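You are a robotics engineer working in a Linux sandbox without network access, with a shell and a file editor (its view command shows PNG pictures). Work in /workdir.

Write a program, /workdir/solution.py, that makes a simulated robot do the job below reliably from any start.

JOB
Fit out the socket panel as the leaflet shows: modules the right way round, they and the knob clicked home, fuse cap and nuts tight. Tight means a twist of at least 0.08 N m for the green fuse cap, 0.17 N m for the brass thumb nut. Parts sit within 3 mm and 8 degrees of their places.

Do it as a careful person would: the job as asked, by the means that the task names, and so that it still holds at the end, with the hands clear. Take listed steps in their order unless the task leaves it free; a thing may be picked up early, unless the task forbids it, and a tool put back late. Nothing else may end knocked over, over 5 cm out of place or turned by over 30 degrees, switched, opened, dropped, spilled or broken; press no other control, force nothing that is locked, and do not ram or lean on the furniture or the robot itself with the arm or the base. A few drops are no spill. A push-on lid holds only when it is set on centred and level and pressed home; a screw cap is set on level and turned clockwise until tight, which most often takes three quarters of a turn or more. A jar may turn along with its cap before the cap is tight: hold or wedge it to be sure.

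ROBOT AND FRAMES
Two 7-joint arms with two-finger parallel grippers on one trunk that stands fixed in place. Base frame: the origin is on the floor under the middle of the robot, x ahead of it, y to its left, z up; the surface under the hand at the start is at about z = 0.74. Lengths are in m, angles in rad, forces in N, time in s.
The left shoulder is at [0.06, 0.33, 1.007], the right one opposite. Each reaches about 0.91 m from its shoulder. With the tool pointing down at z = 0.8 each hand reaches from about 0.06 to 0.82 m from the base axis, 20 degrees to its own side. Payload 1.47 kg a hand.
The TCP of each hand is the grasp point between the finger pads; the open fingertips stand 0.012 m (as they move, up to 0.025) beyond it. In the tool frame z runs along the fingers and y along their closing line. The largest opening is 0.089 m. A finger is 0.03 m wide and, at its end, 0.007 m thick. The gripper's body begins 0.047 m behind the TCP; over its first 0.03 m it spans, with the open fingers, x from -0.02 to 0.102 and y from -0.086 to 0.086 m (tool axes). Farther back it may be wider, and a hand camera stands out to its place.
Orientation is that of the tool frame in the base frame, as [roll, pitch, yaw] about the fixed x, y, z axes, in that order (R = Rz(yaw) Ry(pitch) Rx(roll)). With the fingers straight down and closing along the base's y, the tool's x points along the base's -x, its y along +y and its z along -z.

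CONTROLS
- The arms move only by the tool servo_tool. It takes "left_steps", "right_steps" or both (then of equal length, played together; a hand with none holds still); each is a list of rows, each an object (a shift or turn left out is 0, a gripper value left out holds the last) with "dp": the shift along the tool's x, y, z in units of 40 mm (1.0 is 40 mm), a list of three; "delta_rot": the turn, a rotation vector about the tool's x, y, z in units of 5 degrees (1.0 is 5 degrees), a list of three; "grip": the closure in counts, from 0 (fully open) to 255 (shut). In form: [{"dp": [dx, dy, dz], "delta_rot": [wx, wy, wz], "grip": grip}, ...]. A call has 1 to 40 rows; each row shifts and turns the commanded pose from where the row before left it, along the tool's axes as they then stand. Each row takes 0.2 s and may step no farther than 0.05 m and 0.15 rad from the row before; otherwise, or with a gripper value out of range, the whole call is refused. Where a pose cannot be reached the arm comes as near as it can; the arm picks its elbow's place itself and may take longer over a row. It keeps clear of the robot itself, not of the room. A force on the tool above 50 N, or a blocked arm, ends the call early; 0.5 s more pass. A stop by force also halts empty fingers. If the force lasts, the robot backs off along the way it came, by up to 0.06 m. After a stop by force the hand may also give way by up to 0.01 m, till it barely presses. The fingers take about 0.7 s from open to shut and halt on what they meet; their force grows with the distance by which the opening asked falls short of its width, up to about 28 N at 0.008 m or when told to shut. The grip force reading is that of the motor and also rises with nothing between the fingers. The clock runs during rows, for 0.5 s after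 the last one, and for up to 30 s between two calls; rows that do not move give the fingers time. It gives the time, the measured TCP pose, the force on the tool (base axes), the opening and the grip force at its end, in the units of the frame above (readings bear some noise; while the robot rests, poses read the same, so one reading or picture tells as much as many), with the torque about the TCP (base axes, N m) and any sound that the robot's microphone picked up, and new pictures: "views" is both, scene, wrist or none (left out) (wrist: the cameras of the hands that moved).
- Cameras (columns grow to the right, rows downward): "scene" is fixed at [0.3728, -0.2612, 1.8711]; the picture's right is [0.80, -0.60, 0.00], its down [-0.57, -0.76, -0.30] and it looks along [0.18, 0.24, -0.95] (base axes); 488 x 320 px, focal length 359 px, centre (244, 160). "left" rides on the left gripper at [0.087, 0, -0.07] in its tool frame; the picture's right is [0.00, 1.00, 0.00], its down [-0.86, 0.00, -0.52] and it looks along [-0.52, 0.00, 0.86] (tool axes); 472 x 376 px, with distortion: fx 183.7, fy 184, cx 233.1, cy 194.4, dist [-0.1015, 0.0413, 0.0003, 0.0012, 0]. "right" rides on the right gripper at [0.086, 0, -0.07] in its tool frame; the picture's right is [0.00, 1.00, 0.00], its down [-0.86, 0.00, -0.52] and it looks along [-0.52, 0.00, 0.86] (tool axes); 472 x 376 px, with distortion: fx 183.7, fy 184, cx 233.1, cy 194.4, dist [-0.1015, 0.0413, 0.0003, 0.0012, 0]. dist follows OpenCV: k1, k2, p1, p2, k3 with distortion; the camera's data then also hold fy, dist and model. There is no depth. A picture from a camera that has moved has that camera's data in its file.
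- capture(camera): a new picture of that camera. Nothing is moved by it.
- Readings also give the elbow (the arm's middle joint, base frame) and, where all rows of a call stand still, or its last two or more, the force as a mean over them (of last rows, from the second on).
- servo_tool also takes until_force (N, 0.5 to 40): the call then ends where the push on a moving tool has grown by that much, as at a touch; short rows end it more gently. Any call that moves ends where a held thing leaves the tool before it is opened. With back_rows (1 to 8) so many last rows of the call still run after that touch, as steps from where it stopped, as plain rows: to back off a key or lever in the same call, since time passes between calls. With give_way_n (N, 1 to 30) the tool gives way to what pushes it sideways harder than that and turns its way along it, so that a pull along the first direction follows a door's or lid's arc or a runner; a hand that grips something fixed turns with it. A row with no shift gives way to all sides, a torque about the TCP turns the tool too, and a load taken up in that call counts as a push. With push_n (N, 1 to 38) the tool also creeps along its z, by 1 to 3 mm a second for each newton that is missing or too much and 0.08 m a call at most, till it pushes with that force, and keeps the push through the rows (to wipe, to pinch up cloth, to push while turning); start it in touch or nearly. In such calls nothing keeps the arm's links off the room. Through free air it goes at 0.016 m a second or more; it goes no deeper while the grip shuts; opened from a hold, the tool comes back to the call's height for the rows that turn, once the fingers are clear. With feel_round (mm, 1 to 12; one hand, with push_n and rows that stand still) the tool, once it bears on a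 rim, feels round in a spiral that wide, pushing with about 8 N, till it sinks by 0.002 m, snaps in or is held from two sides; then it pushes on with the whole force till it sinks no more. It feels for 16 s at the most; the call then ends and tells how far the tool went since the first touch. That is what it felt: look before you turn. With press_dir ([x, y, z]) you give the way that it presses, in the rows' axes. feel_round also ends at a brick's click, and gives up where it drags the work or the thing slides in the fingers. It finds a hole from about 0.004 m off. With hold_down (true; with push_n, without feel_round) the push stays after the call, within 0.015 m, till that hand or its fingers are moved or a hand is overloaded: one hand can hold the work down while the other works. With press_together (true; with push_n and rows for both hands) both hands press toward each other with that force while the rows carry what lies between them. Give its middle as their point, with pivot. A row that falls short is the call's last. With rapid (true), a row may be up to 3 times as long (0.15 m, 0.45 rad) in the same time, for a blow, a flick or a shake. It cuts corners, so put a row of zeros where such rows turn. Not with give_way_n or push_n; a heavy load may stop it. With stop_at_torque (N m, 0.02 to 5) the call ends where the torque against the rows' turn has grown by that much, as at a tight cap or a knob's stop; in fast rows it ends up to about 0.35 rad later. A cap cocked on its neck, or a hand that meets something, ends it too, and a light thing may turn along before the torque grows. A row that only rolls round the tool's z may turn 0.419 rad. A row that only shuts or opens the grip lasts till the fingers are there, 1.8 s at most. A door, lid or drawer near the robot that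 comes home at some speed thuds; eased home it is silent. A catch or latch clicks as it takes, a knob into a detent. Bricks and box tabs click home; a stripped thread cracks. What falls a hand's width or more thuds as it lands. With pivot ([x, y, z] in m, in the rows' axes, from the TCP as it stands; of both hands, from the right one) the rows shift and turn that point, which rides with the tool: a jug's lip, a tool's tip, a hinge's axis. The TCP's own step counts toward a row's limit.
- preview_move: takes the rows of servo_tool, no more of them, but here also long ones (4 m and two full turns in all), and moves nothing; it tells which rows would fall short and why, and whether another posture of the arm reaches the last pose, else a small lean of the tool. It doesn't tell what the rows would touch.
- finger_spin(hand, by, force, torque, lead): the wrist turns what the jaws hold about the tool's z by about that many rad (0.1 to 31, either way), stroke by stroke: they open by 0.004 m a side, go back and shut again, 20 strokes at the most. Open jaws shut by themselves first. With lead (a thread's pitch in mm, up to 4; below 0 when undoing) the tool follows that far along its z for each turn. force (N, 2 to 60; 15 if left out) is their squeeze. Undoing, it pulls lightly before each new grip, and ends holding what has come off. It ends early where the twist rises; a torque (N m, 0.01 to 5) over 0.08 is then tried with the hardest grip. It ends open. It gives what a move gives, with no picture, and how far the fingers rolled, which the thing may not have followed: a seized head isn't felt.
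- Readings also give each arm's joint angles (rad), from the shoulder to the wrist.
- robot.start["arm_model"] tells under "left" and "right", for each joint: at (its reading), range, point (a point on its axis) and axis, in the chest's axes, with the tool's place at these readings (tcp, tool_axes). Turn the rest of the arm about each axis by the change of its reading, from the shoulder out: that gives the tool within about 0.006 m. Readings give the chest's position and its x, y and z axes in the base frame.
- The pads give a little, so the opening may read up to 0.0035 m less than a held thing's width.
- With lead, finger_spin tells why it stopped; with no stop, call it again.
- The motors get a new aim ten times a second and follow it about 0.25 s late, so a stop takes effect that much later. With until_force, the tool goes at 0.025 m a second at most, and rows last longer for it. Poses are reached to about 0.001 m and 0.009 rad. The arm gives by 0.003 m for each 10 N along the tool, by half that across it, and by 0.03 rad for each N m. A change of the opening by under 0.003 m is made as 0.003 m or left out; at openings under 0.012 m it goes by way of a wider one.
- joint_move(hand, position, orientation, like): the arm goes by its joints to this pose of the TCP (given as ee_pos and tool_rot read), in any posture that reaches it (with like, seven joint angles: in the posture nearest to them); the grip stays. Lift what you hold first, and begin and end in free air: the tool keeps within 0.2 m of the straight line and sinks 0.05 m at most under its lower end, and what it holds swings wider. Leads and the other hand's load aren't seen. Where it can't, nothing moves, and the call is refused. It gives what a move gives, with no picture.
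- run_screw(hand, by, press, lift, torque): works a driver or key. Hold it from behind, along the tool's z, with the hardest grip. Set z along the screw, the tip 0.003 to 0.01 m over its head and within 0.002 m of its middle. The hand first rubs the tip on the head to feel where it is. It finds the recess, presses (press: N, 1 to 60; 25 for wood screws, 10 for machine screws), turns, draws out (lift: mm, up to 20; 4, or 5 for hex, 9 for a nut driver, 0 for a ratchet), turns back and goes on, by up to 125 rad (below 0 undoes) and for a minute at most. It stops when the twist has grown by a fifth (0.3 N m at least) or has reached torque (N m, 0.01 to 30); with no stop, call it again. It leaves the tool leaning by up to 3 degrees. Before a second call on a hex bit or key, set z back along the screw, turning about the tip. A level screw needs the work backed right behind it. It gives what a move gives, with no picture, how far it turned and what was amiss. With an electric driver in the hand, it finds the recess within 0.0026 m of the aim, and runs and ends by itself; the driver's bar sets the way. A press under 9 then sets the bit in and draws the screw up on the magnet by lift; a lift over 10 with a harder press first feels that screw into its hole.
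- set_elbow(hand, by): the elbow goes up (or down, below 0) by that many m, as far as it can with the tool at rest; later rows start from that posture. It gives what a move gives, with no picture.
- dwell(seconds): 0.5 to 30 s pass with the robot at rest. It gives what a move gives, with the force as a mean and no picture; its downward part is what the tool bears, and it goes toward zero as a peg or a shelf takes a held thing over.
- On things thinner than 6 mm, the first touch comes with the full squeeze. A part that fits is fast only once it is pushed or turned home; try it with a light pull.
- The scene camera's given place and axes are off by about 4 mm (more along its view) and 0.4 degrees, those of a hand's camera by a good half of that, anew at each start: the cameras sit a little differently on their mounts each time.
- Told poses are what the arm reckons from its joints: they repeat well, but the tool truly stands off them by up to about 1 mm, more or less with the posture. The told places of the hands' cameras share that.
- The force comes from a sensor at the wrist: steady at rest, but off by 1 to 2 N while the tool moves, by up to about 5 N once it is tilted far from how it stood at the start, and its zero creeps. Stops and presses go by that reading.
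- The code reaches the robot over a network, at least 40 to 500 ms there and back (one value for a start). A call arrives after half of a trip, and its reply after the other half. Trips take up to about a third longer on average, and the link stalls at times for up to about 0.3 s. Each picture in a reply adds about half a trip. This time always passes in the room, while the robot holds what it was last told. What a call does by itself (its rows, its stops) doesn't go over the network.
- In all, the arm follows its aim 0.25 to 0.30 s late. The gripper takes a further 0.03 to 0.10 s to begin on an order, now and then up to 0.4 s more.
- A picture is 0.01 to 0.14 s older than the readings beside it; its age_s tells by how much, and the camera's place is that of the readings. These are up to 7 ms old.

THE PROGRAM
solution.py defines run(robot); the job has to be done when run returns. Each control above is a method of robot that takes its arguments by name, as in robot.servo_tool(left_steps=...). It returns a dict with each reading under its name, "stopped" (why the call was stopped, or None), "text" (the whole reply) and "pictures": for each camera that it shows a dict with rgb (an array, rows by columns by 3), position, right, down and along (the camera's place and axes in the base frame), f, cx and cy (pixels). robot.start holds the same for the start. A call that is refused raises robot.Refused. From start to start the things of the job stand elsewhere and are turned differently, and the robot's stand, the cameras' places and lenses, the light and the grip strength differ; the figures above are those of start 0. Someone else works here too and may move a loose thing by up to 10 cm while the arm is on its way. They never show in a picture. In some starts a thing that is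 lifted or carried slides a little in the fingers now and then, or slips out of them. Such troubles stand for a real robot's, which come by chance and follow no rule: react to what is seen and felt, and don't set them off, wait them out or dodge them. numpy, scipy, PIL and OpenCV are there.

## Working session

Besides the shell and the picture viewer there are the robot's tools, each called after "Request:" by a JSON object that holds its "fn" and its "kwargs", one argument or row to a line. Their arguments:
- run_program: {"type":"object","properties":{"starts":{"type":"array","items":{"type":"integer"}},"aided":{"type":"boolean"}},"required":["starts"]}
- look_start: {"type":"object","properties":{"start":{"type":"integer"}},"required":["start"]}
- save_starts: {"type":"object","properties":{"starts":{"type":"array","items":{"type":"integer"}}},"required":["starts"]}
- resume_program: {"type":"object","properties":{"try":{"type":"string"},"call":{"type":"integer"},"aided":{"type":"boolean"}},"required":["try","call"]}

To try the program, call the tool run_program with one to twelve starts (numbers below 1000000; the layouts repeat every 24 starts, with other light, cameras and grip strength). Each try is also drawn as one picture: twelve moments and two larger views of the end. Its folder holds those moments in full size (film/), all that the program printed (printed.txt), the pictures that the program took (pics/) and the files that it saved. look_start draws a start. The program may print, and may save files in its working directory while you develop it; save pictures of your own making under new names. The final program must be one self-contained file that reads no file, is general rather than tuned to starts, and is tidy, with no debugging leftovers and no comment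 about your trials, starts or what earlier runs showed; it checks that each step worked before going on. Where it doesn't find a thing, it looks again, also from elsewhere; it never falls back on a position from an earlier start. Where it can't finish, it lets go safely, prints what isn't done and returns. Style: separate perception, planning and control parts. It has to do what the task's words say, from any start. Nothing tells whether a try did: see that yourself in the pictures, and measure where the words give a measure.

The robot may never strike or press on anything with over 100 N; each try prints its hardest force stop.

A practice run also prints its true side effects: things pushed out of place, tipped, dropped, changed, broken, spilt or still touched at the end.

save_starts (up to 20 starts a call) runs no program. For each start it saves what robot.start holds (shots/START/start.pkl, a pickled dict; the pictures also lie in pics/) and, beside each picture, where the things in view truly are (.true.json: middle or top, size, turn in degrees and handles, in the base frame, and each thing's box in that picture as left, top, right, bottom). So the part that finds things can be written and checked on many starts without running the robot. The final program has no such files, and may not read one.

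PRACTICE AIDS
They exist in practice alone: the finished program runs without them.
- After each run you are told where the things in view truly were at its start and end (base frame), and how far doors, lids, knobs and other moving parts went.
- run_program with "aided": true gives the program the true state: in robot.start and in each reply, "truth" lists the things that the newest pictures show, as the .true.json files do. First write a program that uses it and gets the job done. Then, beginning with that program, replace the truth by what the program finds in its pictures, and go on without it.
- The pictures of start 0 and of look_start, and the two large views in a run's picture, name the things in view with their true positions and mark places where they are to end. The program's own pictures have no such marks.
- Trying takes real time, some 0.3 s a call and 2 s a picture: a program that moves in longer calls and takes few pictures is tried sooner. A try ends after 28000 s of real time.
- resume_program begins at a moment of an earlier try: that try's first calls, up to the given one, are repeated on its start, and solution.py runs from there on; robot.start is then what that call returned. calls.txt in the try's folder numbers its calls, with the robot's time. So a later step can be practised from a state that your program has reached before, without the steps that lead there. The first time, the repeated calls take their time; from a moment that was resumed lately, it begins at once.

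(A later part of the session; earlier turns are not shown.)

```bash
cd /workdir && cat src/50_job.py
```

```text
# ======================================================================================================
# The job
# ======================================================================================================

PARTS = {SOCKET: 3, CHARGER: 1, TIMER: 1, WHITE_SWITCH: 4, RED_SWITCH: 1, PILOT: 1, KNOB: 1, FUSE_STAND: 1,
         CAP: 1, NARROW_PLATE: 1, WIDE_PLATE: 1, NUT: 4}

# For the left hand, in the panel's frame: the TCP's place and height, the hand's twist and its lean.
SURVEY = [(-0.12, 0.10, 0.90, 110, 0), (0.02, 0.07, 0.90, 10, 0), (0.04, 0.18, 0.90, -110, 0),
          (0.24, 0.39, 0.90, 0, 30), (0.06, 0.34, 0.90, 0, 30), (-0.12, 0.32, 0.90, 0, 15)]
AFIELD = {"left": [(-0.17, 0.55, 0.92, -15, 0), (-0.19, 0.72, 0.92, 0, 15)], "right": []}


class GivenUp(Exception):
    """A step cannot be done."""


class Job:
    def __init__(self, robot):
        self.robot = robot
        self.arms = {side: Arm(robot, side) for side in SIDES}
        self.wanted = {**PARTS, FUSE: 1}
        self.bench = None
        self.done = []
        self.random = np.random.default_rng(0)
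        self.held = None  # the part in a hand, with its grasp

    # ---- getting about

    @staticmethod
    def make_ready(arm):
        """Brings the hand over the bench's front with the elbow up, clear of the wall, and only then rolls it round."""
        ready = hand_pose(arm.side, np.array([0.42, 0.8 * SHOULDERS[arm.side][1], 1.04]), 0, 0)
        posture = arm.chain.posture(ready)
        unrolled = np.r_[posture[:6], arm.joints[6]]
        arm.swing(arm.chain.follow(unrolled)[0], unrolled)
        arm.swing(ready, posture)

    def travel(self, arm, goal, room, opening=None, load=None):
        """Brings the arm to the goal, with the other one parked. load holds the points of a held part."""
        for other in self.arms.values():
            if other is not arm:
                self.park(other, room)
        self.route(arm, goal, room, opening, load)

    @staticmethod
    def route(arm, goal, room, opening=None, load=None):
        plan = plan_route if load is None else plan_carry
        route = plan(arm.chain, arm.joints, arm.pose, goal, room, opening or arm.opening, load)
        if route is None:
            raise Mishap(f"there is no clear way for the {arm.side} arm")
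        rise, swings = route
        if rise:
            arm.rise(rise)
        if opening and abs(opening - arm.opening) > 2 * MM:
            arm.set_opening(opening)
        for pose, joints in swings:
            arm.swing(pose, joints)
        if arm.aim.p[2] > goal.p[2]:
            arm.move(goal, rest=1)
        arm.trim(goal, 4 * MM, 3 * DEG, 1)

    def park(self, arm, room):
        if not arm.parked:
            self.route(arm, Pose(hand_turn(0, 0), PARKING[arm.side]), room)
            arm.parked = True

    # ---- looking

    def look_round(self, arm, stops, wander=0.0):
        """Views of this arm's half of the bench from those stops that are clear, or from up to wander beside them."""
        room, views = Room(self.bench), []
        mirror = 1 if arm.side == "left" else -1
        for far, left, z, twisted, lean in stops:
            place = np.r_[self.bench.panel((far, mirror * (left - wander * self.random.random()), 0))[:2], z]
            pose = hand_pose(arm.side, place, mirror * twisted * DEG, lean * DEG)
            lift = max(room.headroom(pose, FULL_OPENING), 0)
            if lift < 0.05:
                try:
                    self.travel(arm, pose.shifted(lift * EZ), room, FULL_OPENING)
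                except Mishap as mishap:
                    print(f"Looking from where the hand is: {mishap}.")
                views.append(arm.look())
        return views

    def survey(self):
        """Finds the panel, calibrates the hand cameras on it, and finds the parts."""
        views = [View(self.robot.start["pictures"]["scene"])] + [arm.start_view for arm in self.arms.values()]
        for arm in self.arms.values():
            self.make_ready(arm)
        panel = find_panel(views) or find_panel(views + [arm.look() for arm in self.arms.values()])
        if panel is None:
            raise GivenUp("the panel was not found")
        self.bench, views, panels = Bench(panel), [], []
        for arm in self.arms.values():
            own = self.look_round(arm, SURVEY)
            arm.mount, panel = calibrate(own, self.bench.panel)
            views += own + self.look_round(arm, AFIELD[arm.side])
            panels.append(np.r_[panel.p, heading(panel.R[:, 0])])
        self.bench = Bench(level_pose(*np.mean(panels, axis=0)))
        self.bench.find_parts(PARTS, views, self.bench.panel.p, 1.5)
        self.bench.find_surroundings(views)

    def look_at(self, point, direction, distance, part=None):
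        """A view of the point, or of the part there; no two of them are taken from quite the same direction."""
        room, direction = Room(self.bench), unit(unit(direction) + self.random.normal(0, 0.1, 3))
        side, pose = plan_look(point, direction, distance, self.arms["left"].camera, room, self.bench.heights(part))
        self.travel(self.arms[side], pose, room, FULL_OPENING)
        return self.arms[side].look()

    def look_closely(self, point, spread, distance):
        """Three views of the point from all round, each about spread off the vertical."""
        return [self.look_at(point, EZ + spread * side, distance) for side in circle(2000, 0, count=3)]

    def find_in(self, kind, views, near, radius, least):
        """Looks for parts of the kind about the point near, on the bench and then on other things."""
        if kind is FUSE and self.bench.sees_fuse_in_stand(views):
            return True
        if self.bench.find_parts({kind: self.wanted[kind]}, views, near, radius, least):
            return True
        guesses = [] if kind in PLATES else self.bench.perches(kind, views, near)[:3]
        return any(self.bench.find_perched(guess, self.look_closely(guess.centre, 0.55, 0.19)) for guess in guesses)

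    def search(self, kind, near=None, least=GOOD_MATCH):
        """Looks for parts of the kind: first around the point near, then all over the bench."""
        if near is not None:
            near = np.r_[near[:2], TABLE_Z]
            if self.find_in(kind, self.look_closely(near, 0.35, 0.27), near, 0.25, least):
                return
        views = [view for arm in self.arms.values() for view in self.look_round(arm, SURVEY + AFIELD[arm.side], 0.08)]
        self.find_in(kind, views, self.bench.panel.p if near is None else near, 1.5, least)

    def lose(self, part):
        """Forgets a part that is not where it was thought to be, and looks for it."""
        self.bench.loose.remove(part)
        self.search(part.kind, part.centre)

    def miss(self, part):
        """Looks for a part that a close view does not show where it was thought to be."""
        self.bench.misses.append((part.kind, part.centre))
        self.lose(part)
        raise Mishap(f"the {part.kind.name} is not where it was")

    def inspect(self, part):
        """Looks at the part from one side after another until its way round is known."""
        for _ in range(8):
            if part.sure:
                return
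            face = part.pose.R[:, 2]
            if part.kind.marks and face[2] < -0.5:
                break
            if part.kind.round and abs(face[2]) > 0.5:
                direction = EZ + 0.7 * unit(SHOULDERS["left"] - part.centre)
            else:
                direction = EZ if part.kind is PILOT else 1.2 * EZ + face
            if not find_again(part, self.bench.view_of(part, self.look_at(part.centre, direction, 0.16, part))):
                self.miss(part)
            orient(part)

    # ---- taking and putting down

    def confirm(self, part, view):
        """Checks in a view from close by that the part still lies where and as it was planned."""
        before, view = part.pose, self.bench.view_of(part, view)
        if not find_again(part, view, self.bench.shapes(part)):
            self.miss(part)
        if np.linalg.norm(part.pose.p - before.p) > 7 * MM:
            part.views, part.sure = [view], part.kind in PLATES
            raise Mishap(f"the {part.kind.name} has been moved")
        evidence = collar_evidence if part.kind.collar else face_evidence
        if (part.kind.collar or part.kind.marks and part.upright) and evidence(part.kind, part.pose, [view]) < 0:
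            part.views = [view]
            orient(part)
            if np.linalg.norm(turn_vector(before.R.T @ part.pose.R)) > 30 * DEG:
                raise Mishap(f"the {part.kind.name} lies another way round")

    def approach(self, part, grasp, room):
        """Brings the open fingers round the part; gives the pose that they were aimed at."""
        arm = self.arms[grasp.side]
        self.travel(arm, (part.pose * grasp.hold).shifted(HOVER * EZ), room, grasp.opening)
        if not part.perched:
            self.confirm(part.stand or part, arm.look())
        if part.stand:
            part.pose.p = part.stand.pose(FUSE_IN_STAND.p)
        goal = part.pose * grasp.hold
        above = goal.shifted((part.corners[:, 2].max() + 6 * MM - goal(finger_points(grasp.opening))[:, 2].min()) * EZ)
        arm.move(above, rest=1)
        arm.trim(above)
        thin = np.ptp(part.corners[:, 2]) < 7 * MM  # then the fingertips have to stand on the bench
        if arm.feel_down(goal.shifted(-2 * MM * thin * EZ), 5, 2 * MM if thin else 4 * MM):
            if arm.pose.p[2] - goal.p[2] > (6 if part.perched else 3) * MM:
                raise Mishap(f"the fingers met something on their way to the {part.kind.name}")
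            if not thin:
                arm.rise(MM)
        return goal

    def pick(self, part, grasp, room):
        """Takes the part and lifts it."""
        arm = self.arms[grasp.side]
        goal = self.approach(part, grasp, room)
        arm.set_opening(0)
        if part.stand:
            part.stand, self.bench.fuse_in_stand = None, False
            self.bench.loose.append(part)
        if arm.opening < 0.5 * part.kind.size.min() if grasp.askew else abs(arm.opening - grasp.width) > 4 * MM:
            arm.set_opening(max(grasp.opening, arm.opening + 4 * MM))
            arm.rise()
            self.lose(part)
            raise Mishap(f"the fingers did not close on the {part.kind.name} as planned")
        stood_off = goal.R.T @ (arm.pose.p - goal.p) * (1, 0, 1)  # the pads centre the part between them
        grasp.hold, grasp.width = grasp.hold * Pose(p=stood_off), arm.opening
        if part.kind in PLATES and arm.opening < 0.02 and abs(grasp.hold.R[1, 1]) < 0.5:  # held by its faces
            face, pad = part.pose.R[:, 2], goal.R[:, 1]
            grasp.hold = part.pose.turned(turn_onto(face, pad * np.sign(pad @ face)), part.centre).inverse() * goal
        if part.perched and arm.feel_down(arm.aim.shifted(0.02 * EZ), 7):
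            arm.set_opening(max(grasp.opening, arm.opening + 4 * MM))
            raise Mishap(f"what was taken for the {part.kind.name} does not come away")
        self.held = part, grasp
        arm.rise(0.03)

    def carry(self, part, grasp, end, height, room):
        """Brings the held part to this height over its end pose and looks how it is held; gives the view."""
        arm = self.arms[grasp.side]
        self.travel(arm, end.shifted(height * EZ) * grasp.hold, room, load=grasp.hold.inverse()(part.kind.skin))
        if arm.opening < 0.5 * grasp.width:
            raise Mishap(f"the {part.kind.name} has slipped out")
        view = arm.look()
        part.pose = find_held(part.kind, arm.pose * grasp.hold.inverse(), view)
        grasp.hold = part.pose.inverse() * arm.pose
        return view

    def let_go(self, grasp, gap, aside=0.0):
        arm = self.arms[grasp.side]
        arm.set_opening(grasp.width + 2 * gap)
        self.held = None
        arm.move(arm.aim.shifted(HOVER * EZ + aside), step=0.02)

    def set_down(self, part, grasp, end, room):
        """Puts the held part on the bench. A plate that is held on edge is tipped onto its back."""
        arm, unsure = self.arms[grasp.side], (20 if grasp.askew else 6) * MM
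        self.carry(part, grasp, end, 0.03, room)
        goal, floor = end * grasp.hold, end(part.kind.shape.corners)[:, 2].min()
        if not arm.feel_down(goal.shifted(8 * MM * EZ), 5):
            arm.feel_down(goal.shifted(-unsure * EZ), 3, 2 * MM)
        if arm.pose.p[2] - goal.p[2] > unsure + 6 * MM:
            raise Mishap(f"something lies where the {part.kind.name} was to be put down")
        part.pose = resting(part.kind, end.R, (arm.pose * grasp.hold.inverse())(part.kind.body.centre), floor)
        part.views, part.sure = [], part.sure and not grasp.askew
        on_edge = part.kind in PLATES and abs(end.R[2, 2]) < 0.5
        self.let_go(grasp, 6 * MM, -0.06 * on_edge * end.R[:, 2] * (1, 1, 0))
        if grasp.askew:
            self.lose(part)

    def put_aside(self, part, grasp, failed):
        """Puts the held part on the bench wherever there is room, and looks how it has come to lie."""
        room, grasp.askew = Room(self.bench, part, failed), True
        places = plan_setting_down(part.kind, grasp, lean_to_camera(self.arms[grasp.side].pose), room, 12)
        if not places:
            raise GivenUp(f"there is no place to put down the {part.kind.name}")
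        failed.append(places[0][1] * grasp.hold)
        self.set_down(part, grasp, places[0][1], room)
        failed.pop()

    # ---- fitting

    def offer(self, part, grasp, seat, end, room):
        """Lowers the held part onto its seat until it bears; gives the tool's pose for the part fully home."""
        arm, entry = self.arms[grasp.side], (seat.rim - seat.foot) * MM
        in_panel = self.bench.panel.inverse() * end
        view = self.carry(part, grasp, end, entry + 0.016, room)
        view = view.behind([(part.kind.shape, part.pose)])
        panel = self.bench.locate_panel(view, seat.pose.p, 0.3 if part.kind in PLATES else 0.11)
        home = panel * in_panel * grasp.hold
        above = home.shifted((entry + 4 * MM) * EZ)
        arm.move(above, step=0.01, rest=1)
        if part.kind in PLATES:
            arm.trim(above, 0.4 * MM, 0.15 * DEG, 4)
        else:
            arm.trim(above)
        arm.heard = ""
        arm.feel_down(home.shifted(-4 * MM * EZ), 4, 2 * MM)
        return home

    def insert(self, part, grasp, seat, end, room):
        """Brings the held part into the mouth of its seat; gives the pose that the part has when it is home."""
        arm = self.arms[grasp.side]
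        for _ in range(3):
            home = self.offer(part, grasp, seat, end, room)
            if arm.pose.p[2] - home.p[2] > seat.entered * MM or seat.kind is NUT:
                arm.feel_in(10, 4)
            if arm.pose.p[2] - home.p[2] < seat.entered * MM:
                return home * grasp.hold.inverse()
            arm.rise(0.02)
        raise Mishap(f"{seat} did not go in")

    def feel_seated(self, part, seat):
        """Checks with the shut fingertips that the part is down in its seat, and presses one home that clicks."""
        room = Room(self.bench)
        side, pose = plan_touch(part.pose(part.kind.shape.high * EZ), room)
        arm = self.arms[side]
        self.travel(arm, pose.shifted(0.03 * EZ), room, MM)
        touched = arm.feel_down(pose.shifted(-8 * MM * EZ), 3, 3 * MM)
        if touched and seat.fastening == "click":
            arm.press(38, 2.6)
            arm.ease_off()
        proud = arm.pose.p[2] - pose.p[2]
        arm.rise()
        if not touched:
            self.lose(part)
            raise Mishap(f"{seat} is not in its place")
        if proud > 2 * MM:
            part.pose = part.pose.shifted(proud * EZ)
            raise Mishap(f"{seat} is not fully down")

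    def stroke(self, part, grasp, seat, turned, angle, step, torque):
        """Turns a part on its thread by half a turn; gives how far it went and whether the twist has risen to torque.

        The stroke begins and ends with the fingers across the panel, where they have room to open.
        """
        arm, lead = self.arms[grasp.side], seat.pitch * MM / (2 * np.pi)
        height = part.kind.grip_height * MM + fingertip(grasp.width) + max(2 * np.pi * seat.turns - turned, 0) * lead
        start = Pose(hand_turn(heading(self.bench.panel.R[:, 0]) + angle / 2, 0), part.pose.p + height * EZ)
        if not arm.reach_round(start, grasp.width + 6.5 * MM, 9 * MM):
            return 0.0, False
        rolled, risen = arm.wring(angle, angle * lead, step, torque)
        if arm.opening < 0.5 * grasp.width:
            raise Mishap(f"{seat} is gone")
        return rolled, risen

    def screw_home(self, part, grasp, seat):
        """Turns the held part down until it twice stands its torque; if that comes too soon or never, takes it off."""
        arm, full = self.arms[grasp.side], 2 * np.pi * seat.turns
        turned, stood = 0.0, 0
        for _ in range(2 * seat.turns + 8):
            step = 0.4 if turned < full - 4 else 0.12
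            margin = 1.5 if turned < full + 4 else 1.2  # weak fingers slip before they reach the first
            rolled, risen = self.stroke(part, grasp, seat, turned, np.pi, step, margin * seat.torque)
            turned, stood = turned + rolled, stood + 1 if risen else 0
            if stood == 2:
                break
        if stood == 2 and turned > 0.85 * full:
            return self.let_go(grasp, 3 * MM)
        for left in np.arange(min(turned, full), -2 * np.pi, -np.pi):
            self.stroke(part, grasp, seat, left, -np.pi, 0.4, 1.0)
        if arm.go(arm.aim.shifted(0.012 * EZ), step=3 * MM, until_force=6):
            raise Mishap(f"{seat} did not screw down")
        self.let_go(grasp, 3 * MM)
        raise GivenUp(f"{seat} is stuck on its thread")

    def fit(self, part, grasp, seat, end, room):
        """Brings the held part home in its seat and lets go of it."""
        arm = self.arms[grasp.side]
        part.pose = self.insert(part, grasp, seat, end, room)
        if seat.fastening == "thread":
            return self.screw_home(part, grasp, seat)
        if seat.fastening == "click":
            for force in (20, 38, 38):
                arm.press(force, 2.6)
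                if "snap" in arm.heard:
                    break
            arm.ease_off()
        self.let_go(grasp, 3.5 * MM)
        if part.kind not in PLATES and "snap" not in arm.heard:
            self.feel_seated(part, seat)

    # ---- the steps of the leaflet

    def next_part(self, seat):
        """The loose part for the seat; the fuse is given as it stands in its stand."""
        def sought():
            return FUSE_STAND if seat.kind is FUSE and self.bench.fuse_in_stand else seat.kind

        for least in np.linspace(GOOD_MATCH, FAIR_MATCH + 0.02, 4):
            if not self.bench.of_kind(sought()):
                self.search(sought(), least=least)
        if not self.bench.of_kind(sought()):
            raise GivenUp(f"the {seat.kind.name} was not found")
        in_front = np.array([self.bench.panel.p[0] - 0.16, 0, TABLE_Z])
        part = min(self.bench.of_kind(sought()), key=lambda p: np.linalg.norm(p.centre - in_front) - p.perched)
        return Part(FUSE, part.pose * FUSE_IN_STAND, sure=True, stand=part) if part.kind is FUSE_STAND else part

    def recover(self, failed):
        """Lifts the hands clear; puts down a part that is still held, and looks for one that has fallen."""
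        for arm in self.arms.values():
            if not arm.parked:
                arm.aim = arm.pose
                arm.rise(0.03)
        for part in [part for part in self.bench.loose if part.perched and not self.held]:
            self.lose(part)
        if self.held:
            part, grasp = self.held
            arm = self.arms[grasp.side]
            part.pose = arm.pose * grasp.hold.inverse()
            if arm.opening > 0.5 * grasp.width:
                return self.put_aside(part, grasp, failed)
            self.held = None
            self.lose(part)

    def advance(self, seat, failed):
        """Makes the next move with a part for the seat; tells whether the part is now fitted.

        The pose that the hand is on its way to is kept in failed until it has done its work there.
        """
        part = self.next_part(seat)
        self.inspect(part)
        room = Room(self.bench, part.stand or part, failed)
        move = plan_move(part, seat, room)
        if move is None:
            raise GivenUp(f"the {part.kind.name} is out of reach")
        failed.append(part.pose * move.grasp.hold)
        self.pick(part, move.grasp, room)
        failed.pop()
        if move.end is None:
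            self.put_aside(part, move.grasp, failed)
            return False
        failed.append(move.end * move.grasp.hold)
        if move.seats:
            self.fit(part, move.grasp, seat, move.end, room)
            self.bench.loose.remove(part)
        else:
            self.set_down(part, move.grasp, move.end, room)
        failed.pop()
        return move.seats

    def fill(self, seat):
        """Does one step of the leaflet."""
        troubled, failed = False, []
        for _ in range(24):
            try:
                if troubled:
                    self.recover(failed)
                troubled = False
                if self.advance(seat, failed):
                    self.bench.fitted.append((seat.kind, seat.pose))
                    self.wanted[seat.kind] -= 1
                    self.done.append(seat)
                    return
            except Mishap as mishap:
                print(f"Trying again: {mishap}.")
                troubled = True
        raise GivenUp(f"{seat} could not be fitted")

    def release(self):
        """Lowers a part that is still held until it bears, and lets go of it."""
        if self.held:
            grasp = self.held[1]
            arm = self.arms[grasp.side]
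            arm.aim = arm.pose
            arm.feel_down(arm.pose.shifted((TABLE_Z - arm.pose.p[2]) * EZ), 3)
            self.let_go(grasp, 6 * MM)

    def finish(self):
        """Leaves both hands empty and clear of the work."""
        steps = [self.release] + [lambda arm=arm: self.park(arm, Room(self.bench)) for arm in self.arms.values()]
        for step in steps if self.bench else ():
            try:
                step()
            except Mishap as mishap:
                print(f"While clearing away: {mishap}.")


def run(robot):
    job = Job(robot)
    try:
        job.survey()
        for seat in LEAFLET:
            job.fill(seat)
    except (GivenUp, Mishap, robot.Refused) as reason:
        print(f"Stopping: {reason}.")
    job.finish()
    left = [seat.kind.name for seat in LEAFLET if seat not in job.done]
    print("Not fitted: " + ", ".join(left) + "." if left else "The panel is fitted out.")
```

```bash
cd /workdir && cat src/40_control.py src/15_things.py
```

```text
# ======================================================================================================
# Control
# ======================================================================================================

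STILL = {"dp": [0, 0, 0]}


class Mishap(Exception):
    """Something has not gone as planned; the step may be tried again."""


class Arm:
    """One arm. aim is the pose that it has been asked for, pose the one that it reads."""

    def __init__(self, robot, side):
        self.robot, self.side = robot, side
        self.mount, self.camera = np.zeros(6), None
        self.parked, self.heard = False, ""
        self._read(robot.start)
        self.aim = self.pose
        self.chain = Chain(robot.start, side, self.pose)
        self.start_view = self._view(robot.start)

    def _read(self, reply):
        angles, place = reply[self.side + "_tool_rot"], reply[self.side + "_ee_pos"]
        self.pose = Pose(Rotation.from_euler("xyz", angles).as_matrix(), place)
        self.joints = np.array(reply[self.side + "_joint angles"])
        self.opening = reply[self.side + "_gripper_width"]
        self.heard += " " + str(reply.get("heard", ""))
        self.stopped = reply["stopped"]
        self.parked = False
        if self.stopped:
            self.aim = self.pose

    def _view(self, reply):
        view = View(reply["pictures"][self.side], self.mount, self.pose, self.opening)
        self.camera = self.pose.inverse() * view.pose
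        return view

    def _stop(self):
        return Mishap(f"the {self.side} arm was {self.stopped.split(';')[0]}")

    def look(self):
        return self._view(self.robot.capture(camera=self.side))

    def rows(self, rows, **options):
        """Plays the rows; tells whether they ran to their end."""
        for first in range(0, len(rows), 40):
            self._read(self.robot.servo_tool(**{self.side + "_steps": rows[first:first + 40]}, **options))
            if self.stopped:
                return False
        return True

    def _straight(self, goal, step=0.04):
        """The rows that take the aim straight to the goal."""
        change, self.aim = self.aim.inverse() * goal, goal
        turning = turn_vector(change.R)
        count = int(max(np.linalg.norm(change.p) / step, np.linalg.norm(turning) / 0.13)) + 1
        return [{"dp": (turn(-k * turning / count) @ change.p / count / 0.04).tolist(),
                 "delta_rot": (turning / count / (5 * DEG)).tolist()} for k in range(count)]

    def _rolling(self, angle, step=0.4):
        """The rows that roll the aim about the tool's z."""
        self.aim, count = self.aim * Pose(turn(angle * EZ)), int(abs(angle) / step) + 1
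        return [{"delta_rot": [0, 0, angle / count / (5 * DEG)]}] * count

    def go(self, goal, step=0.04, rest=0, **options):
        """Moves straight to the goal; tells whether it came there without a stop."""
        return self.rows(self._straight(goal, step) + [STILL] * rest, **options)

    def move(self, goal, **options):
        if not self.go(goal, **options):
            raise self._stop()

    def rise(self, by=HOVER):
        self.move(self.aim.shifted(by * EZ), step=0.02)

    def _joint_move(self, pose, joints, splits=2):
        """One move by the joints; where the robot refuses it, it is made in two halves."""
        try:
            self.aim = pose
            self._read(self.robot.joint_move(hand=self.side, position=pose.p.tolist(), like=joints.tolist(),
                                             orientation=Rotation.from_matrix(pose.R).as_euler("xyz").tolist()))
        except self.robot.Refused as refusal:
            self.aim = self.pose
            if not splits:
                raise Mishap(f"the {self.side} arm refused a move: {refusal}") from None
            halfway = (self.joints + joints) / 2
            self._joint_move(self.chain.follow(halfway)[0], halfway, splits - 1)
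            if not self.stopped:
                self._joint_move(pose, joints, splits - 1)

    def swing(self, goal, joints):
        """Goes to the goal by the joints, to end in this posture. If something is in the way, it goes back."""
        before = self.pose, self.joints
        self._joint_move(goal, joints)
        if self.stopped:
            stop = self._stop()
            if "left the tool" not in self.stopped:
                self._joint_move(*before)
            raise stop

    def trim(self, goal, shift=1.3 * MM, angle=0.7 * DEG, tries=2):
        """Takes out what the arm stands off the goal."""
        def off_by(most_shift, most_angle):
            return (np.linalg.norm((self.pose.p - goal.p) * (1, 1, 0.5)) > most_shift
                    or np.linalg.norm(turn_vector(self.pose.R.T @ goal.R)) > most_angle)

        for _ in range(tries):
            if off_by(shift, angle):
                self.aim = self.pose
                self.move(goal, rest=1)
        if off_by(4 * MM, 3 * DEG):
            self.aim = self.pose
            raise Mishap(f"the {self.side} arm falls short of its goal")

    def feel_down(self, goal, force=4, step=4 * MM):
        """Goes to the goal unless it touches something first; tells whether it did touch."""
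        if self.go(goal, step=step, until_force=force):
            return False
        if "force" not in self.stopped:
            raise self._stop()
        return True

    def _push(self, seconds, **options):
        down = self.pose.R.T @ -EZ
        self.rows([STILL] * round(seconds / 0.2), press_dir=down.round(4).tolist(), **options)
        self.aim = self.pose

    def feel_in(self, force, radius):
        """Feels round on a rim until the held part sinks in."""
        self._push(1, push_n=force, feel_round=radius)
        if not self.stopped:
            self.ease_off()

    def press(self, force, seconds):
        """Presses down, giving way to all sides."""
        self._push(seconds, push_n=force, give_way_n=min(force, 2))

    def ease_off(self):
        self.press(1, 1.6)

    def set_opening(self, opening):
        self.rows([{"grip": closure(opening)}])

    def reach_round(self, goal, opening, lift):
        """Opens the fingers and rolls them, lifted, to the goal; tells whether they came there."""
        back = twist(self.side, self.aim) - twist(self.side, goal)
        rows = [{"grip": closure(opening)}] + self._straight(goal.shifted(lift * EZ) * Pose(turn(-back * EZ)))
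        return self.rows(rows + [STILL] + self._rolling(back) + self._straight(goal) + [STILL])

    def wring(self, angle, sink, step, torque):
        """Shuts the fingers and rolls them clockwise; gives how far, and whether the twist has risen to torque.

        Both are done in one call, so that the twist counts from its reading with the fingers open.
        """
        before = twist(self.side, self.pose)
        rows = [{"grip": closure(0)}] + self._straight(self.aim.shifted(-sink * EZ)) + self._rolling(angle, step)
        self.rows(rows, stop_at_torque=torque)
        return before - twist(self.side, self.pose), "torque" in (self.stopped or "")


def closure(opening):
    return int(np.clip(round(255 * (1 - opening / FULL_OPENING)), 0, 255))


@dataclass(eq=False)
class Kind:
    """A kind of part.

    colour is in units of the bench top's. marks are the discs (x, y, diameter, shade) on its face, at
    height face; bore is the diameter of a hole in its foot alone, collar that of a foot which is narrower than
    the body. While it is being fitted, the fingers must stay grip_height over its foot.
    """
    name: str
    solids: list
    colour: tuple
    grip_height: float
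    marks: list = ()
    face: float = 0.0
    windows: list = ()
    round: bool = False
    bore: float = 0.0
    collar: float = 0.0

    def __post_init__(self):
        outlines = [(circle(size, self.face, x, y, 12), shade) for x, y, size, shade in self.marks if size > 5]
        outlines += [(loop, 0) for loop in self.windows]
        self.shape = Shape(self.solids, outlines, spacing=(4 if self.windows else 2) * MM)
        self.body = Shape(self.solids[:1])
        self.size = self.body.high - self.body.low
        self.skin = surface_points(self.solids[:1], (12 if self.windows else 8) * MM)


def switch(name, colour):
    rocker = np.vstack([rectangle(24, 15, 31), rectangle(24, 15, 33.4) + np.outer([-1, 1, 1, -1], 1.5 * MM * EZ)])
    return Kind(name, [block(32, 22, 0, 31), Solid(rocker)], colour, 19, [(7, 0, 6.5, -1)], 32.6)


PANEL_HEIGHT, BAY_DEPTH, PLATE_THICKNESS = 30, 16, 8
WIDE_ROW, NARROW_ROW = 33.5, -33.5
COLUMNS = [142.5 - 57 * k for k in range(6)]
STUDS = [(x, y) for y in (-190, 190) for x in (NARROW_ROW, WIDE_ROW)]
BAYS = ([rectangle(42.8, 42.8, PANEL_HEIGHT, WIDE_ROW, y) for y in COLUMNS[1:]]
        + [rectangle(32.8, 22.8, PANEL_HEIGHT, NARROW_ROW, y) for y in COLUMNS[:1] + COLUMNS[2:]]
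        + [circle(18.6, PANEL_HEIGHT, NARROW_ROW, COLUMNS[1])])
PANEL = Shape([block(138, 420, 0, PANEL_HEIGHT), cylinder(18.4, PANEL_HEIGHT, 48, WIDE_ROW, COLUMNS[0])],
              [(loop, -1) for loop in BAYS], spacing=3 * MM)
PANEL_FITTINGS = Shape([cylinder(6, PANEL_HEIGHT, 50, x, y) for x, y in STUDS]
                       + [block(24, 464, 0, 8), block(12, 36, 0, 22, 30, -226)])
RACK = Shape([block(160, 9, 0, 12, 42, y) for y in (-113, 113)] + [block(12, 220, 0, 6, 42)])

WHITE, CREAM = (1.25, 1.23, 1.22), (1.16, 1.08, 0.9)
MODULE_BODY = block(42, 42, 0, 32)
DIAL = [(r * np.cos(a), r * np.sin(a), 2.2, 1) for a in np.arange(-135, 136, 27) * DEG for r in (14.7, 17.3)]
ROUND_THE_SHAFT = cylinder(10, 30, 44)
PORTS = [(x, y, 5, -0.5) for x in (3.5, -7.5) for y in (-5, 0, 5)]
STUD_HOLES = [circle(7, PLATE_THICKNESS, 0, y, 8) for y in (-190, 190)]

SOCKET = Kind("socket", [MODULE_BODY], WHITE, 19, [(10, 0, 8, -1), (-8, 9, 5.6, -1), (-8, -9, 5.6, -1)], 32)
CHARGER = Kind("charger", [MODULE_BODY], (0.43, 0.47, 0.57), 19, PORTS + [(14, 0, 5, 1)], 32)
TIMER = Kind("timer", [MODULE_BODY, cylinder(6, 32, 42)], (0.23, 0.4, 0.68), 19, DIAL, 32)
WHITE_SWITCH = switch("white switch", WHITE)
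RED_SWITCH = switch("red switch", (0.82, 0.24, 0.24))
PILOT = Kind("pilot light", [Solid(np.vstack([circle(18, 0), circle(18, 29.5), circle(12, 33)]))],
             (1.0, 0.6, 0.24), 18.5, round=True)
KNOB = Kind("timer knob", [cylinder(24, 0, 16)], (0.26, 0.28, 0.32), 3, round=True, bore=7)
FUSE = Kind("fuse", [cylinder(6, 0, 32)], (1.15, 1.07, 1.0), 20.5, round=True)
FUSE_STAND = Kind("fuse stand", [block(40, 40, 0, 14), cylinder(6, 14, 36)], (0.78, 0.62, 0.42), 3)
FUSE_IN_STAND = Pose(p=4 * MM * EZ)
CAP = Kind("fuse cap", [cylinder(24.8, 0, 27.5)], (0.22, 0.54, 0.34), 12, round=True, bore=19)
NUT = Kind("thumb nut", [cylinder(24.8, 0, 13)], (0.68, 0.55, 0.19), 3, round=True, collar=14)
NARROW_PLATE = Kind("narrow plate", [block(46, 410, 0, PLATE_THICKNESS)], CREAM, 1, windows=(
    [rectangle(34, 24, PLATE_THICKNESS, 0, y) for y in COLUMNS[:1] + COLUMNS[2:]]
    + [circle(20, PLATE_THICKNESS, 0, COLUMNS[1])] + STUD_HOLES))
WIDE_PLATE = Kind("wide plate", [block(56, 410, 0, PLATE_THICKNESS)], CREAM, 1, windows=(
    [rectangle(44, 44, PLATE_THICKNESS, 0, y) for y in COLUMNS[1:]]
    + [circle(28, PLATE_THICKNESS, 0, COLUMNS[0])] + STUD_HOLES))
PLATES = (NARROW_PLATE, WIDE_PLATE)


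@dataclass(eq=False)
class Part:
    """A part where it was last seen.

    sure tells that its way round is known, perched that it has fallen onto or against something.
    stand is the part that it stands in.
    """
    kind: Kind
    pose: Pose
    match: float = 1.0
    sure: bool = False
    views: list = field(default_factory=list)
    perched: bool = False
    stand: object = None

    @property
    def centre(self):
        return self.pose(self.kind.body.centre)

    @property
    def corners(self):
        return self.pose(self.kind.shape.corners)

    @property
    def upright(self):
        return self.pose.R[2, 2] > 0.9


@dataclass(eq=False)
class Seat:
    """A place of the leaflet, in mm in the panel's frame.

    The part's foot passes rim on its way in and ends at foot; within entered of that it has found its way.
    A thread has so many turns of this pitch, and is tight at this torque.
    """
    kind: Kind
    x: float
    y: float
    foot: float
    rim: float
    entered: float
    fastening: str
    torque: float = 0.0
    pitch: float = 0.0
    turns: int = 0

    @property
    def pose(self):
        return Pose(p=np.array([self.x, self.y, self.foot]) * MM)

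    def __str__(self):
        return f"the {self.kind.name} at {self.y:.0f} mm in the {'wide' if self.x > 0 else 'narrow'} row"


def bay(kind, row, column):
    return Seat(kind, row, COLUMNS[column], PANEL_HEIGHT - BAY_DEPTH, PANEL_HEIGHT, 12, "click")


LEAFLET = ([bay(SOCKET, WIDE_ROW, column) for column in (2, 3, 4)]
           + [bay(CHARGER, WIDE_ROW, 5), bay(TIMER, WIDE_ROW, 1)]
           + [bay(WHITE_SWITCH, NARROW_ROW, column) for column in (5, 4, 3, 2)]
           + [bay(PILOT, NARROW_ROW, 1), bay(RED_SWITCH, NARROW_ROW, 0)]
           + [Seat(KNOB, WIDE_ROW, COLUMNS[1], 47, 56, 6, "click"),
              Seat(FUSE, WIDE_ROW, COLUMNS[0], 30, 48, 9, "loose"),
              Seat(CAP, WIDE_ROW, COLUMNS[0], 39, 62, 7.5, "thread", 0.08, 2, 3),
              Seat(NARROW_PLATE, NARROW_ROW, 0, 30, 50, 2.5, "loose"),
              Seat(WIDE_PLATE, WIDE_ROW, 0, 30, 67, 2.5, "loose")]
           + [Seat(NUT, x, y, 38, 50, 14, "thread", 0.17, 0.8, 6) for x, y in STUDS])
```

```bash
cd /workdir && head -3 runs/043_start161/calls.txt | cut -c1-200; awk '{print}' runs/043_start161/calls.txt | sed -n 330,470p | cut -c1-130
```

```text
1 1.4 s joint_move
2 5.3 s joint_move
3 7.6 s joint_move
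330 565.8 s servo_tool
331 566.9 s servo_tool
332 568.3 s joint_move
333 569.6 s joint_move
334 570.9 s joint_move
335 572.2 s joint_move
336 573.6 s joint_move
337 575.1 s joint_move
338 576.2 s servo_tool
339 576.3 s capture
340 578.3 s servo_tool
341 579.9 s servo_tool
342 581.0 s servo_tool
343 582.3 s servo_tool
344 583.6 s servo_tool
345 585.1 s servo_tool
346 589.1 s joint_move
347 590.4 s servo_tool
348 590.5 s capture
349 591.7 s servo_tool
350 593.5 s servo_tool
351 594.6 s servo_tool
352 595.7 s servo_tool
353 596.8 s servo_tool
354 597.9 s joint_move
355 598.9 s joint_move
356 600.0 s joint_move
357 601.1 s servo_tool
358 601.2 s capture
359 602.6 s servo_tool
360 604.9 s servo_tool
361 608.1 s servo_tool
362 610.4 s servo_tool
363 611.5 s servo_tool
364 612.8 s servo_tool
365 614.4 s servo_tool
366 616.6 s joint_move
367 616.7 s capture
368 618.8 s servo_tool
369 620.0 s joint_move
370 620.1 s capture
371 621.3 s servo_tool
372 623.4 s servo_tool
373 624.5 s servo_tool
374 625.5 s servo_tool
375 626.7 s servo_tool
376 628.0 s joint_move
377 629.2 s joint_move
378 630.4 s joint_move
379 631.6 s joint_move
380 632.9 s joint_move
381 634.2 s joint_move
382 635.5 s joint_move
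383 636.9 s joint_move
384 638.3 s joint_move
385 639.7 s joint_move
386 641.3 s joint_move
387 642.3 s servo_tool
388 642.5 s capture
389 644.4 s servo_tool
390 646.1 s servo_tool
391 647.2 s servo_tool
392 648.5 s servo_tool
393 650.0 s servo_tool
394 651.5 s servo_tool
395 654.3 s joint_move
396 655.4 s servo_tool
397 655.5 s capture
398 656.7 s servo_tool
399 658.6 s servo_tool
400 659.7 s servo_tool
401 660.7 s servo_tool
402 661.8 s servo_tool
403 663.5 s joint_move
404 665.1 s joint_move
405 666.8 s joint_move
406 668.5 s joint_move
407 669.6 s servo_tool
408 669.7 s capture
409 671.1 s servo_tool
410 673.1 s servo_tool
411 676.5 s servo_tool
412 679.7 s servo_tool
413 682.2 s servo_tool
414 683.7 s servo_tool
415 685.0 s servo_tool
416 688.2 s joint_move
417 689.4 s servo_tool
418 692.8 s joint_move
419 692.9 s capture
420 694.2 s servo_tool
421 695.9 s servo_tool
422 697.0 s servo_tool
423 698.1 s servo_tool
424 699.4 s servo_tool
425 701.4 s joint_move
426 702.6 s joint_move
427 703.8 s joint_move
428 704.9 s joint_move
429 705.9 s joint_move
430 706.9 s joint_move
431 708.0 s joint_move
432 709.3 s joint_move
433 710.6 s joint_move
434 712.7 s joint_move
435 713.8 s servo_tool
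436 713.9 s capture
437 715.3 s servo_tool
438 717.7 s servo_tool
439 720.9 s servo_tool
440 724.7 s servo_tool
441 728.0 s servo_tool
442 730.3 s servo_tool
443 731.4 s servo_tool
444 732.8 s servo_tool
445 735.7 s joint_move
446 737.1 s servo_tool
447 740.1 s joint_move
448 742.6 s servo_tool
449 745.9 s servo_tool
450 748.2 s servo_tool
451 749.5 s servo_tool
452 751.5 s servo_tool
453 753.9 s joint_move
454 754.0 s capture
455 756.1 s servo_tool
456 757.7 s servo_tool
457 758.8 s servo_tool
458 759.9 s servo_tool
459 761.0 s servo_tool
460 762.3 s joint_move
461 763.6 s joint_move
462 765.4 s joint_move
463 766.4 s joint_move
464 768.3 s servo_tool
465 768.4 s capture
466 769.8 s servo_tool
467 773.3 s servo_tool
468 774.4 s servo_tool
469 775.6 s servo_tool
470 776.8 s servo_tool
```

```bash
cd /workdir && ls runs/043_start161/pics/*.png | xargs -n1 basename | tr '\n' ' '; cat nuts.py; cat dev.py | head -80; cat lg.sh
```

```text
000_left.png 000_right.png 000_scene.png 010_left.png 012_left.png 015_left.png 017_left.png 020_left.png 022_left.png 025_left.png 027_left.png 031_right.png 033_right.png 036_right.png 038_right.png 041_right.png 043_right.png 047_right.png 063_right.png 075_right.png 090_right.png 103_right.png 119_right.png 133_right.png 142_right.png 144_right.png 146_right.png 151_right.png 164_right.png 178_right.png 195_right.png 207_left.png 220_left.png 231_left.png 246_left.png 258_left.png 273_left.png 283_left.png 287_left.png 303_left.png 313_left.png 323_left.png 335_left.png 340_left.png 358_left.png 367_left.png 380_left.png 390_left.png 400_left.png 410_left.png 413_left.png 431_left.png 441_left.png 452_left.png 464_right.png 481_right.png 500_left.png 512_left.png 523_left.png 534_left.png 557_left.png 567_left.png 578_left.png 588_left.png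 595_left.png 604_left.png 619_right.png 631_right.png 669_right.png 679_right.png 717_right.png 732_right.png 740_left.png 752_left.png 791_right.png 808_right.png 816_left.png 830_left.png # crops of every nut that is held over a stud, one row per run
import glob,sys,json,cv2,numpy as np
rows=[]
for d in sorted(sum((glob.glob('runs/%s_*'%a) for a in sys.argv[1:]),[]),key=lambda d:int(d.split('start')[1])):
    T=[]
    for f in sorted(glob.glob(d+'/pics/*_[lr]*.png'),key=lambda f:int(f.split('/')[-1].split('_')[0])):
        j=json.load(open(f[:-3]+'json'));p=np.array(j['position'])+.125*np.array(j['along'])+.026*np.array(j['down'])
        im=cv2.imread(f);c=im[220:245,221:246].reshape(-1,3)/np.percentile(im[:320].reshape(-1,3),90,axis=0);b,g,r=np.median(c,0)
        if b<.55*g and .9<r/g<1.5 and .505<p[0]<.62 and p[2]>.8:
            c=np.float32(im[205:261,206:262]);c=np.uint8(np.clip(c*170/np.median(c[18:40,18:40,2]),0,255))
            T.append(cv2.resize(c,(104,104),interpolation=cv2.INTER_CUBIC))
    if not T: continue
    lab=np.zeros((104,60,3),np.uint8);cv2.putText(lab,d.split('start')[1],(2,60),0,.75,(255,255,255),2)
    if len(T)>5: print(d,len(T))
    rows.append(np.hstack([lab]+(T[-5:]+[T[0]*0]*5)[:5]))
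while len(rows)%3: rows.append(rows[0]*0)
n=len(rows)//3
cv2.imwrite('v/nuts.png',np.hstack([np.vstack(rows[k*n:k*n+n]) for k in range(3)]))


# ---------------- development hooks ----------------
DEV=dict(go_on=True)
import time as _time, pickle as _pickle, traceback as _tb, builtins as _bi
np.set_printoptions(precision=1,suppress=True,linewidth=200)
_L=open('log.txt','w');_S=dict(n=0,clock=0,truth=[],views=0,t0=_time.time(),elbow=9,job=None)
def log(*a): _bi.print('[%d %.0fs]'%(_S['n'],_S['clock']),*a,file=_L,flush=True)
def print(*a):
    log('PRINT',*a)
    if not a[0].startswith('Trying'): _bi.print('[%d]'%_S['n'],*a)
    else: _S['retries']=_S.get('retries',0)+1
def fp(q): return '(%.1f %.1f %.1f tw%.0f ln%.0f)'%(*(q.p*1000),yaw_of(q)/DEG,np.arcsin(np.clip(q.R[2,0],-1,1))/DEG)
def dp(a,b): return 'd%s r%s'%((a.p-b.p)*1000,(turn_vector(a.R@b.R.T)/DEG).round(2).tolist())
class _Robot:
    def __init__(s,r): s._r=r;s.start=r.start;s.Refused=r.Refused
    def __getattr__(s,name):
        def call(**k):
            try: o=getattr(s._r,name)(**k)
            except s.Refused as e:
                log('REFUSED',name,e,np.degrees(k.get('like',[])).round());raise
            if name=='joint_move' and np.abs(np.array(o[k['hand']+'_joint angles'])-k['like']).max()>.15: log('POSTURE-DIFF',np.degrees(k['like']).round())
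            _S['n']+=1;_S['clock']=o.get('clock',_S['clock'])
            if o.get('truth'): _S['truth']=o['truth']
            if 'right_elbow' in o and o['right_elbow'][0]>.12: _S['elbow']=min(_S['elbow'],o['right_elbow'][1])
            side=k.get('hand') or k.get('camera') or ('left' if 'left_steps' in k else 'right')
            ex=[l for l in o['text'].split('\n') if l and not l.startswith(('left_','right_','chest','clock','left joints','right joints','hardest','stops so far'))];ex=[l.split('; the commanded')[0].replace('the force on the tool changed by as much as was asked','TOUCH').replace('it sank and bears again, or is held from two sides','SANK').replace('tool went since the first touch','went') for l in ex]
            if name!='capture':
                log('   ',name[:5],side[0],len(k.get(side+'_steps',[])),{a:b for a,b in k.items() if 'steps' not in a and a not in('hand','like','orientation','position')} or '','p',np.array(o[side+'_ee_pos'])*1000,'F',np.array(o[side+'_ft_force']),*(['Tz',o[side+'_ft_torque'][2],'G',o[side+'_grip_force']] if 'stop_at_torque' in k else []),'w%.1f'%(o[side+'_gripper_width']*1000),'q',np.round(np.degrees(o[side+'_joint angles'])).astype(int),ex or '')
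            return o
        return call
def _wrap(owner,name,after=None,before=None):
    f=owner[name] if isinstance(owner,dict) else getattr(owner,name)
    def g(*a,**k):
        c=before(*a,**k) if before else None
        r=f(*a,**k)
        if after: after(r,c,*a,**k)
        return r
    if isinstance(owner,dict): owner[name]=g
    else: setattr(owner,name,g)
def _true(c):
    T=[t for t in _S['truth'] if np.linalg.norm(np.array(t['centre'])-c)<.02]
    if not T: return ''
    t=min(T,key=lambda t:np.linalg.norm(np.array(t['centre'])-c));return 'TRUE-err %s yaw %s tilt %s foot %s'%((c-t['centre'])*1000,t['yaw'],t['tilt'],t['foot_top_z'][0])
def _save(r,c,arm):
    r.id=_S['views'];_S['views']+=1;job=_S['job'];log('  view',r.id,arm.side)
    _pickle.dump(dict(pic=dict(rgb=(r.image//128).astype(np.uint8),position=r.told.p,right=r.told.R[:,0],down=r.told.R[:,1],along=r.told.R[:,2],f=r.focal[0],fy=r.focal[1],cx=r.middle[0]+.5,cy=r.middle[1]+.5,dist=r.dist),p=r.tool.p,R=r.tool.R,w=arm.opening,mount=arm.mount,cam=arm.side,truth=_S['truth'],
        panel=job.bench and (job.bench.panel.R,job.bench.panel.p),loose=job.bench and [(p.kind.name,p.pose.R,p.pose.p) for p in job.bench.loose],done=len(job.done)),open('v%03d.pkl'%r.id,'wb'))
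_wrap(Arm,'look',_save)
_wrap(Job,'__init__',lambda r,c,s,robot:_S.update(job=s))
_wrap(Job,'fill',before=lambda s,seat:log('=====',seat,'real %.0f'%(_time.time()-_S['t0'])))
_wrap(Job,'survey',lambda r,c,s:log('SURVEY',s.bench.panel.p*1000,[(a.mount[:3]*1000,a.mount[3:]/DEG) for a in s.arms.values()],len(s.bench.loose),[(p.kind.name,'%.2f'%p.match+('' if p.sure else 'u')+('' if p.upright else 'L'),int(p.centre[0]*100),int(p.centre[1]*100)) for p in s.bench.loose]))
_wrap(Job,'search',lambda r,c,s,kind,near=None,**k:log('SEARCHED',kind.name,s.bench.fuse_in_stand if kind is FUSE else '',[('%.2f'%p.match,'P'*p.perched,p.centre*1000,_true(p.pose(kind.shape.centre))) for p in s.bench.of_kind(kind)]))
G=globals()
_wrap(Bench,'perches',lambda r,c,s,kind,views,near:log('PERCHES',[('%.2f'%p.match,(p.centre*1000).round()) for p in r[:4]]))
_wrap(G,'examine_perched',lambda r,c,kind,place,views:log('PERCHED %.2f'%r.match,r.centre*1000,'tilt %.0f'%(angle_between(r.pose.R[:,2],EZ)/DEG),_true(r.pose(kind.shape.centre))))
_wrap(G,'plan_move',lambda m,c,part,*a:m and log('PLAN',m.grasp.side,fp(part.pose*m.grasp.hold),'w%.0f/%.0f'%(m.grasp.width*1000,m.grasp.opening*1000),'askew' if m.grasp.askew else '','->',m.end and fp(m.end*m.grasp.hold),'SEATS' if m.seats else 'relay','%.2f'%m.cost))
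_wrap(G,'find_again',lambda r,c,part,view,*a:log('AGAIN',r,'%.2f/%.2f'%(edge_match(part.kind.body,part.pose,[view]),colour_match(part.kind,part.pose,[view])),dp(part.pose,c),_true(part.pose(part.kind.shape.centre))),lambda part,view,*a:part.pose)
_wrap(G,'orient',lambda r,c,part:_S['job'].bench and part in _S['job'].bench.loose and log('ORIENT',part.sure,part.pose.R[:,2],part.pose.R[:,0]))
_wrap(G,'find_held',lambda r,c,kind,e,view:log('HELD %.2f'%edge_match(kind.shape,r,[view]),'tool d',view.tool.R.T@(r(kind.body.centre)-e(kind.body.centre))*1000,'r',view.tool.R.T@turn_vector(r.R@e.R.T)/DEG,_true(r(kind.shape.centre))))
_wrap(Bench,'locate_panel',lambda r,c,s,view,near,*a:log('PANEL',(r(near)-s.panel(near))*1000,'%.2f'%(turn_vector(r.R@s.panel.R.T)[2]/DEG)))
_wrap(Arm,'trim',lambda r,c,s,goal,*a,**k:log('TRIM',c,'->',dp(s.pose,goal)),lambda s,goal,*a,**k:dp(s.pose,goal))
_wrap(Job,'stroke',lambda r,c,s,part,grasp,seat,turned,*a:log('STROKE %.2f +%.2f'%(turned,r[0]),r[1]))
_wrap(Job,'offer',lambda r,c,s,part,grasp,*a:log('OFFERED',dp(s.arms[grasp.side].pose,r)))
import io as _io,zlib as _z,base64 as _b64
_NAMED={k:v for k,v in G.items() if isinstance(v,(Kind,Shape))};_NAMED.update({'seat%d'%i:s for i,s in enumerate(LEAFLET)});_NAMED['standbody']=FUSE_STAND.body
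_IDS={id(v):k for k,v in _NAMED.items()}
class _P(_pickle.Pickler):
    def persistent_id(s,o):
        if id(o) in _IDS: return _IDS[id(o)]
        if isinstance(o,_Robot): return 'robot'
        if isinstance(o,View): return 'view'
        if isinstance(o,type) and G.get(o.__name__) is o: return 'class:'+o.__name__
class _U(_pickle.Unpickler):
    def persistent_load(s,k): return s.robot if k=='robot' else None if k=='view' else G[k[6:]] if k.startswith('class:') else _NAMED[k]
def _keep(job):
    f=_io.BytesIO();_P(f,2).dump(job);open('state%02d_%d.bin'%(len(job.done),_S['n']),'wb').write(_z.compress(f.getvalue()))
_fill=Job.fill
def _fill2(s,seat):
    if seat in s.done: return
#!/bin/bash
# lg.sh run [from to] : condensed log
awk -v a=${2:-0} -v b=${3:-99999} '{n=substr($1,2)+0} n>=a && n<=b' runs/$1/log.txt | sed "s/stopped in row \([0-9]*\) ([a-z]* hand)/row\1/; s/.press_dir.: \[[^]]*\], //; s/  */ /g; s/\[ /[/g; s/TRUE-err/T/; s/.hardest press[^']*., //; s/.stops so far[^']*.,* *//; s/servo //; s/^\[\([0-9]*\) [0-9]*s\]/\1/; s/'//g; s/until_force/uf/; s/give_way_n/gw/" | if [ -z "$Q" ]; then sed "s/ q \[[^]]*\]//"; else cat; fi | if [ -z "$ALL" ]; then grep -v "TRIM\|^[0-9]* [lr] [0-9]* p .*w[0-9.]* *$\|^[0-9]* joint . 0 p .*w[0-9.]* *$"; else cat; fi
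```

```bash
cd /workdir && cat > t60.py <<'E'
import cv2,numpy as np,sys
d='runs/043_start161/pics/'
N=['464_right','481_right','500_left','512_left','534_left','830_left']
T=[]
for n in N:
    im=cv2.imread(d+n+'.png')[60:300,110:360];im=cv2.resize(im,None,fx=2.4,fy=2.4,interpolation=cv2.INTER_CUBIC)
    im=np.uint8(255*(im/255.)**.7);cv2.putText(im,n,(5,20),0,.7,(0,0,255),2);T.append(im)
cv2.imwrite('v/k161.png',np.vstack([np.hstack(T[:3]),np.hstack(T[3:])]))
E
python3 t60.py; grep -n capture runs/043_start161/calls.txt | awk '{print $1}' | cut -d: -f1 | tr '\n' ' '; sed -n 470,500p runs/043_start161/calls.txt; sed -n 80,140p dev.py
```

```text
7 9 11 13 15 17 19 21 24 26 28 30 32 34 37 50 60 73 83 97 109 117 119 121 125 137 149 165 176 188 198 212 223 237 247 250 266 275 285 296 300 318 326 339 348 358 367 370 388 397 408 419 436 454 465 476 487 508 518 529 538 545 554 568 580 616 626 662 677 685 696 734 750 758 772 470 776.8 s servo_tool
471 778.0 s joint_move
472 781.1 s servo_tool
473 782.4 s servo_tool
474 783.8 s servo_tool
475 785.7 s joint_move
476 785.8 s capture
477 787.1 s servo_tool
478 789.0 s servo_tool
479 790.1 s servo_tool
480 791.2 s servo_tool
481 792.3 s servo_tool
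482 793.8 s joint_move
483 795.0 s joint_move
484 796.1 s joint_move
485 797.1 s joint_move
486 798.2 s servo_tool
487 798.3 s capture
488 799.7 s servo_tool
489 803.0 s servo_tool
490 805.9 s servo_tool
491 809.0 s servo_tool
492 812.9 s servo_tool
493 815.9 s servo_tool
494 819.8 s servo_tool
495 822.7 s servo_tool
496 826.2 s servo_tool
497 829.1 s servo_tool
498 832.5 s servo_tool
499 835.8 s servo_tool
500 839.3 s servo_tool
    if seat in s.done: return
    try: _keep(s)
    except Exception as e: log('keep failed',repr(e))
    try: _fill(s,seat)
    except GivenUp as e:
        if not DEV.get('go_on'): raise
        print('SKIP',e);_S['skips']=_S.get('skips',0)+1
        if _S['skips']>1: raise
        try: s.recover([])
        except Exception as e: print('recover failed',e)
Job.fill=_fill2
_run=run
def _resume(blob,n):
    def init(s,robot):
        u=_U(_io.BytesIO(_z.decompress(_b64.b64decode(blob))));u.robot=robot;s.__dict__.update(u.load().__dict__);_S.update(job=s,n=n)
        for p in s.bench.loose: p.views=[]
        s.random=np.random.default_rng(0)
    Job.__init__=init;Job.survey=lambda s:None
def run(robot):
    try: _run(_Robot(robot))
    except Exception: print(_tb.format_exc()[-900:])
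    _bi.print('done',len(_S['job'].done),'calls',_S['n'],'views',_S['views'],'clock',_S['clock'],'real %.0f'%(_time.time()-_S['t0']),'elbow y',_S['elbow'],'retries',_S.get('retries'))
```

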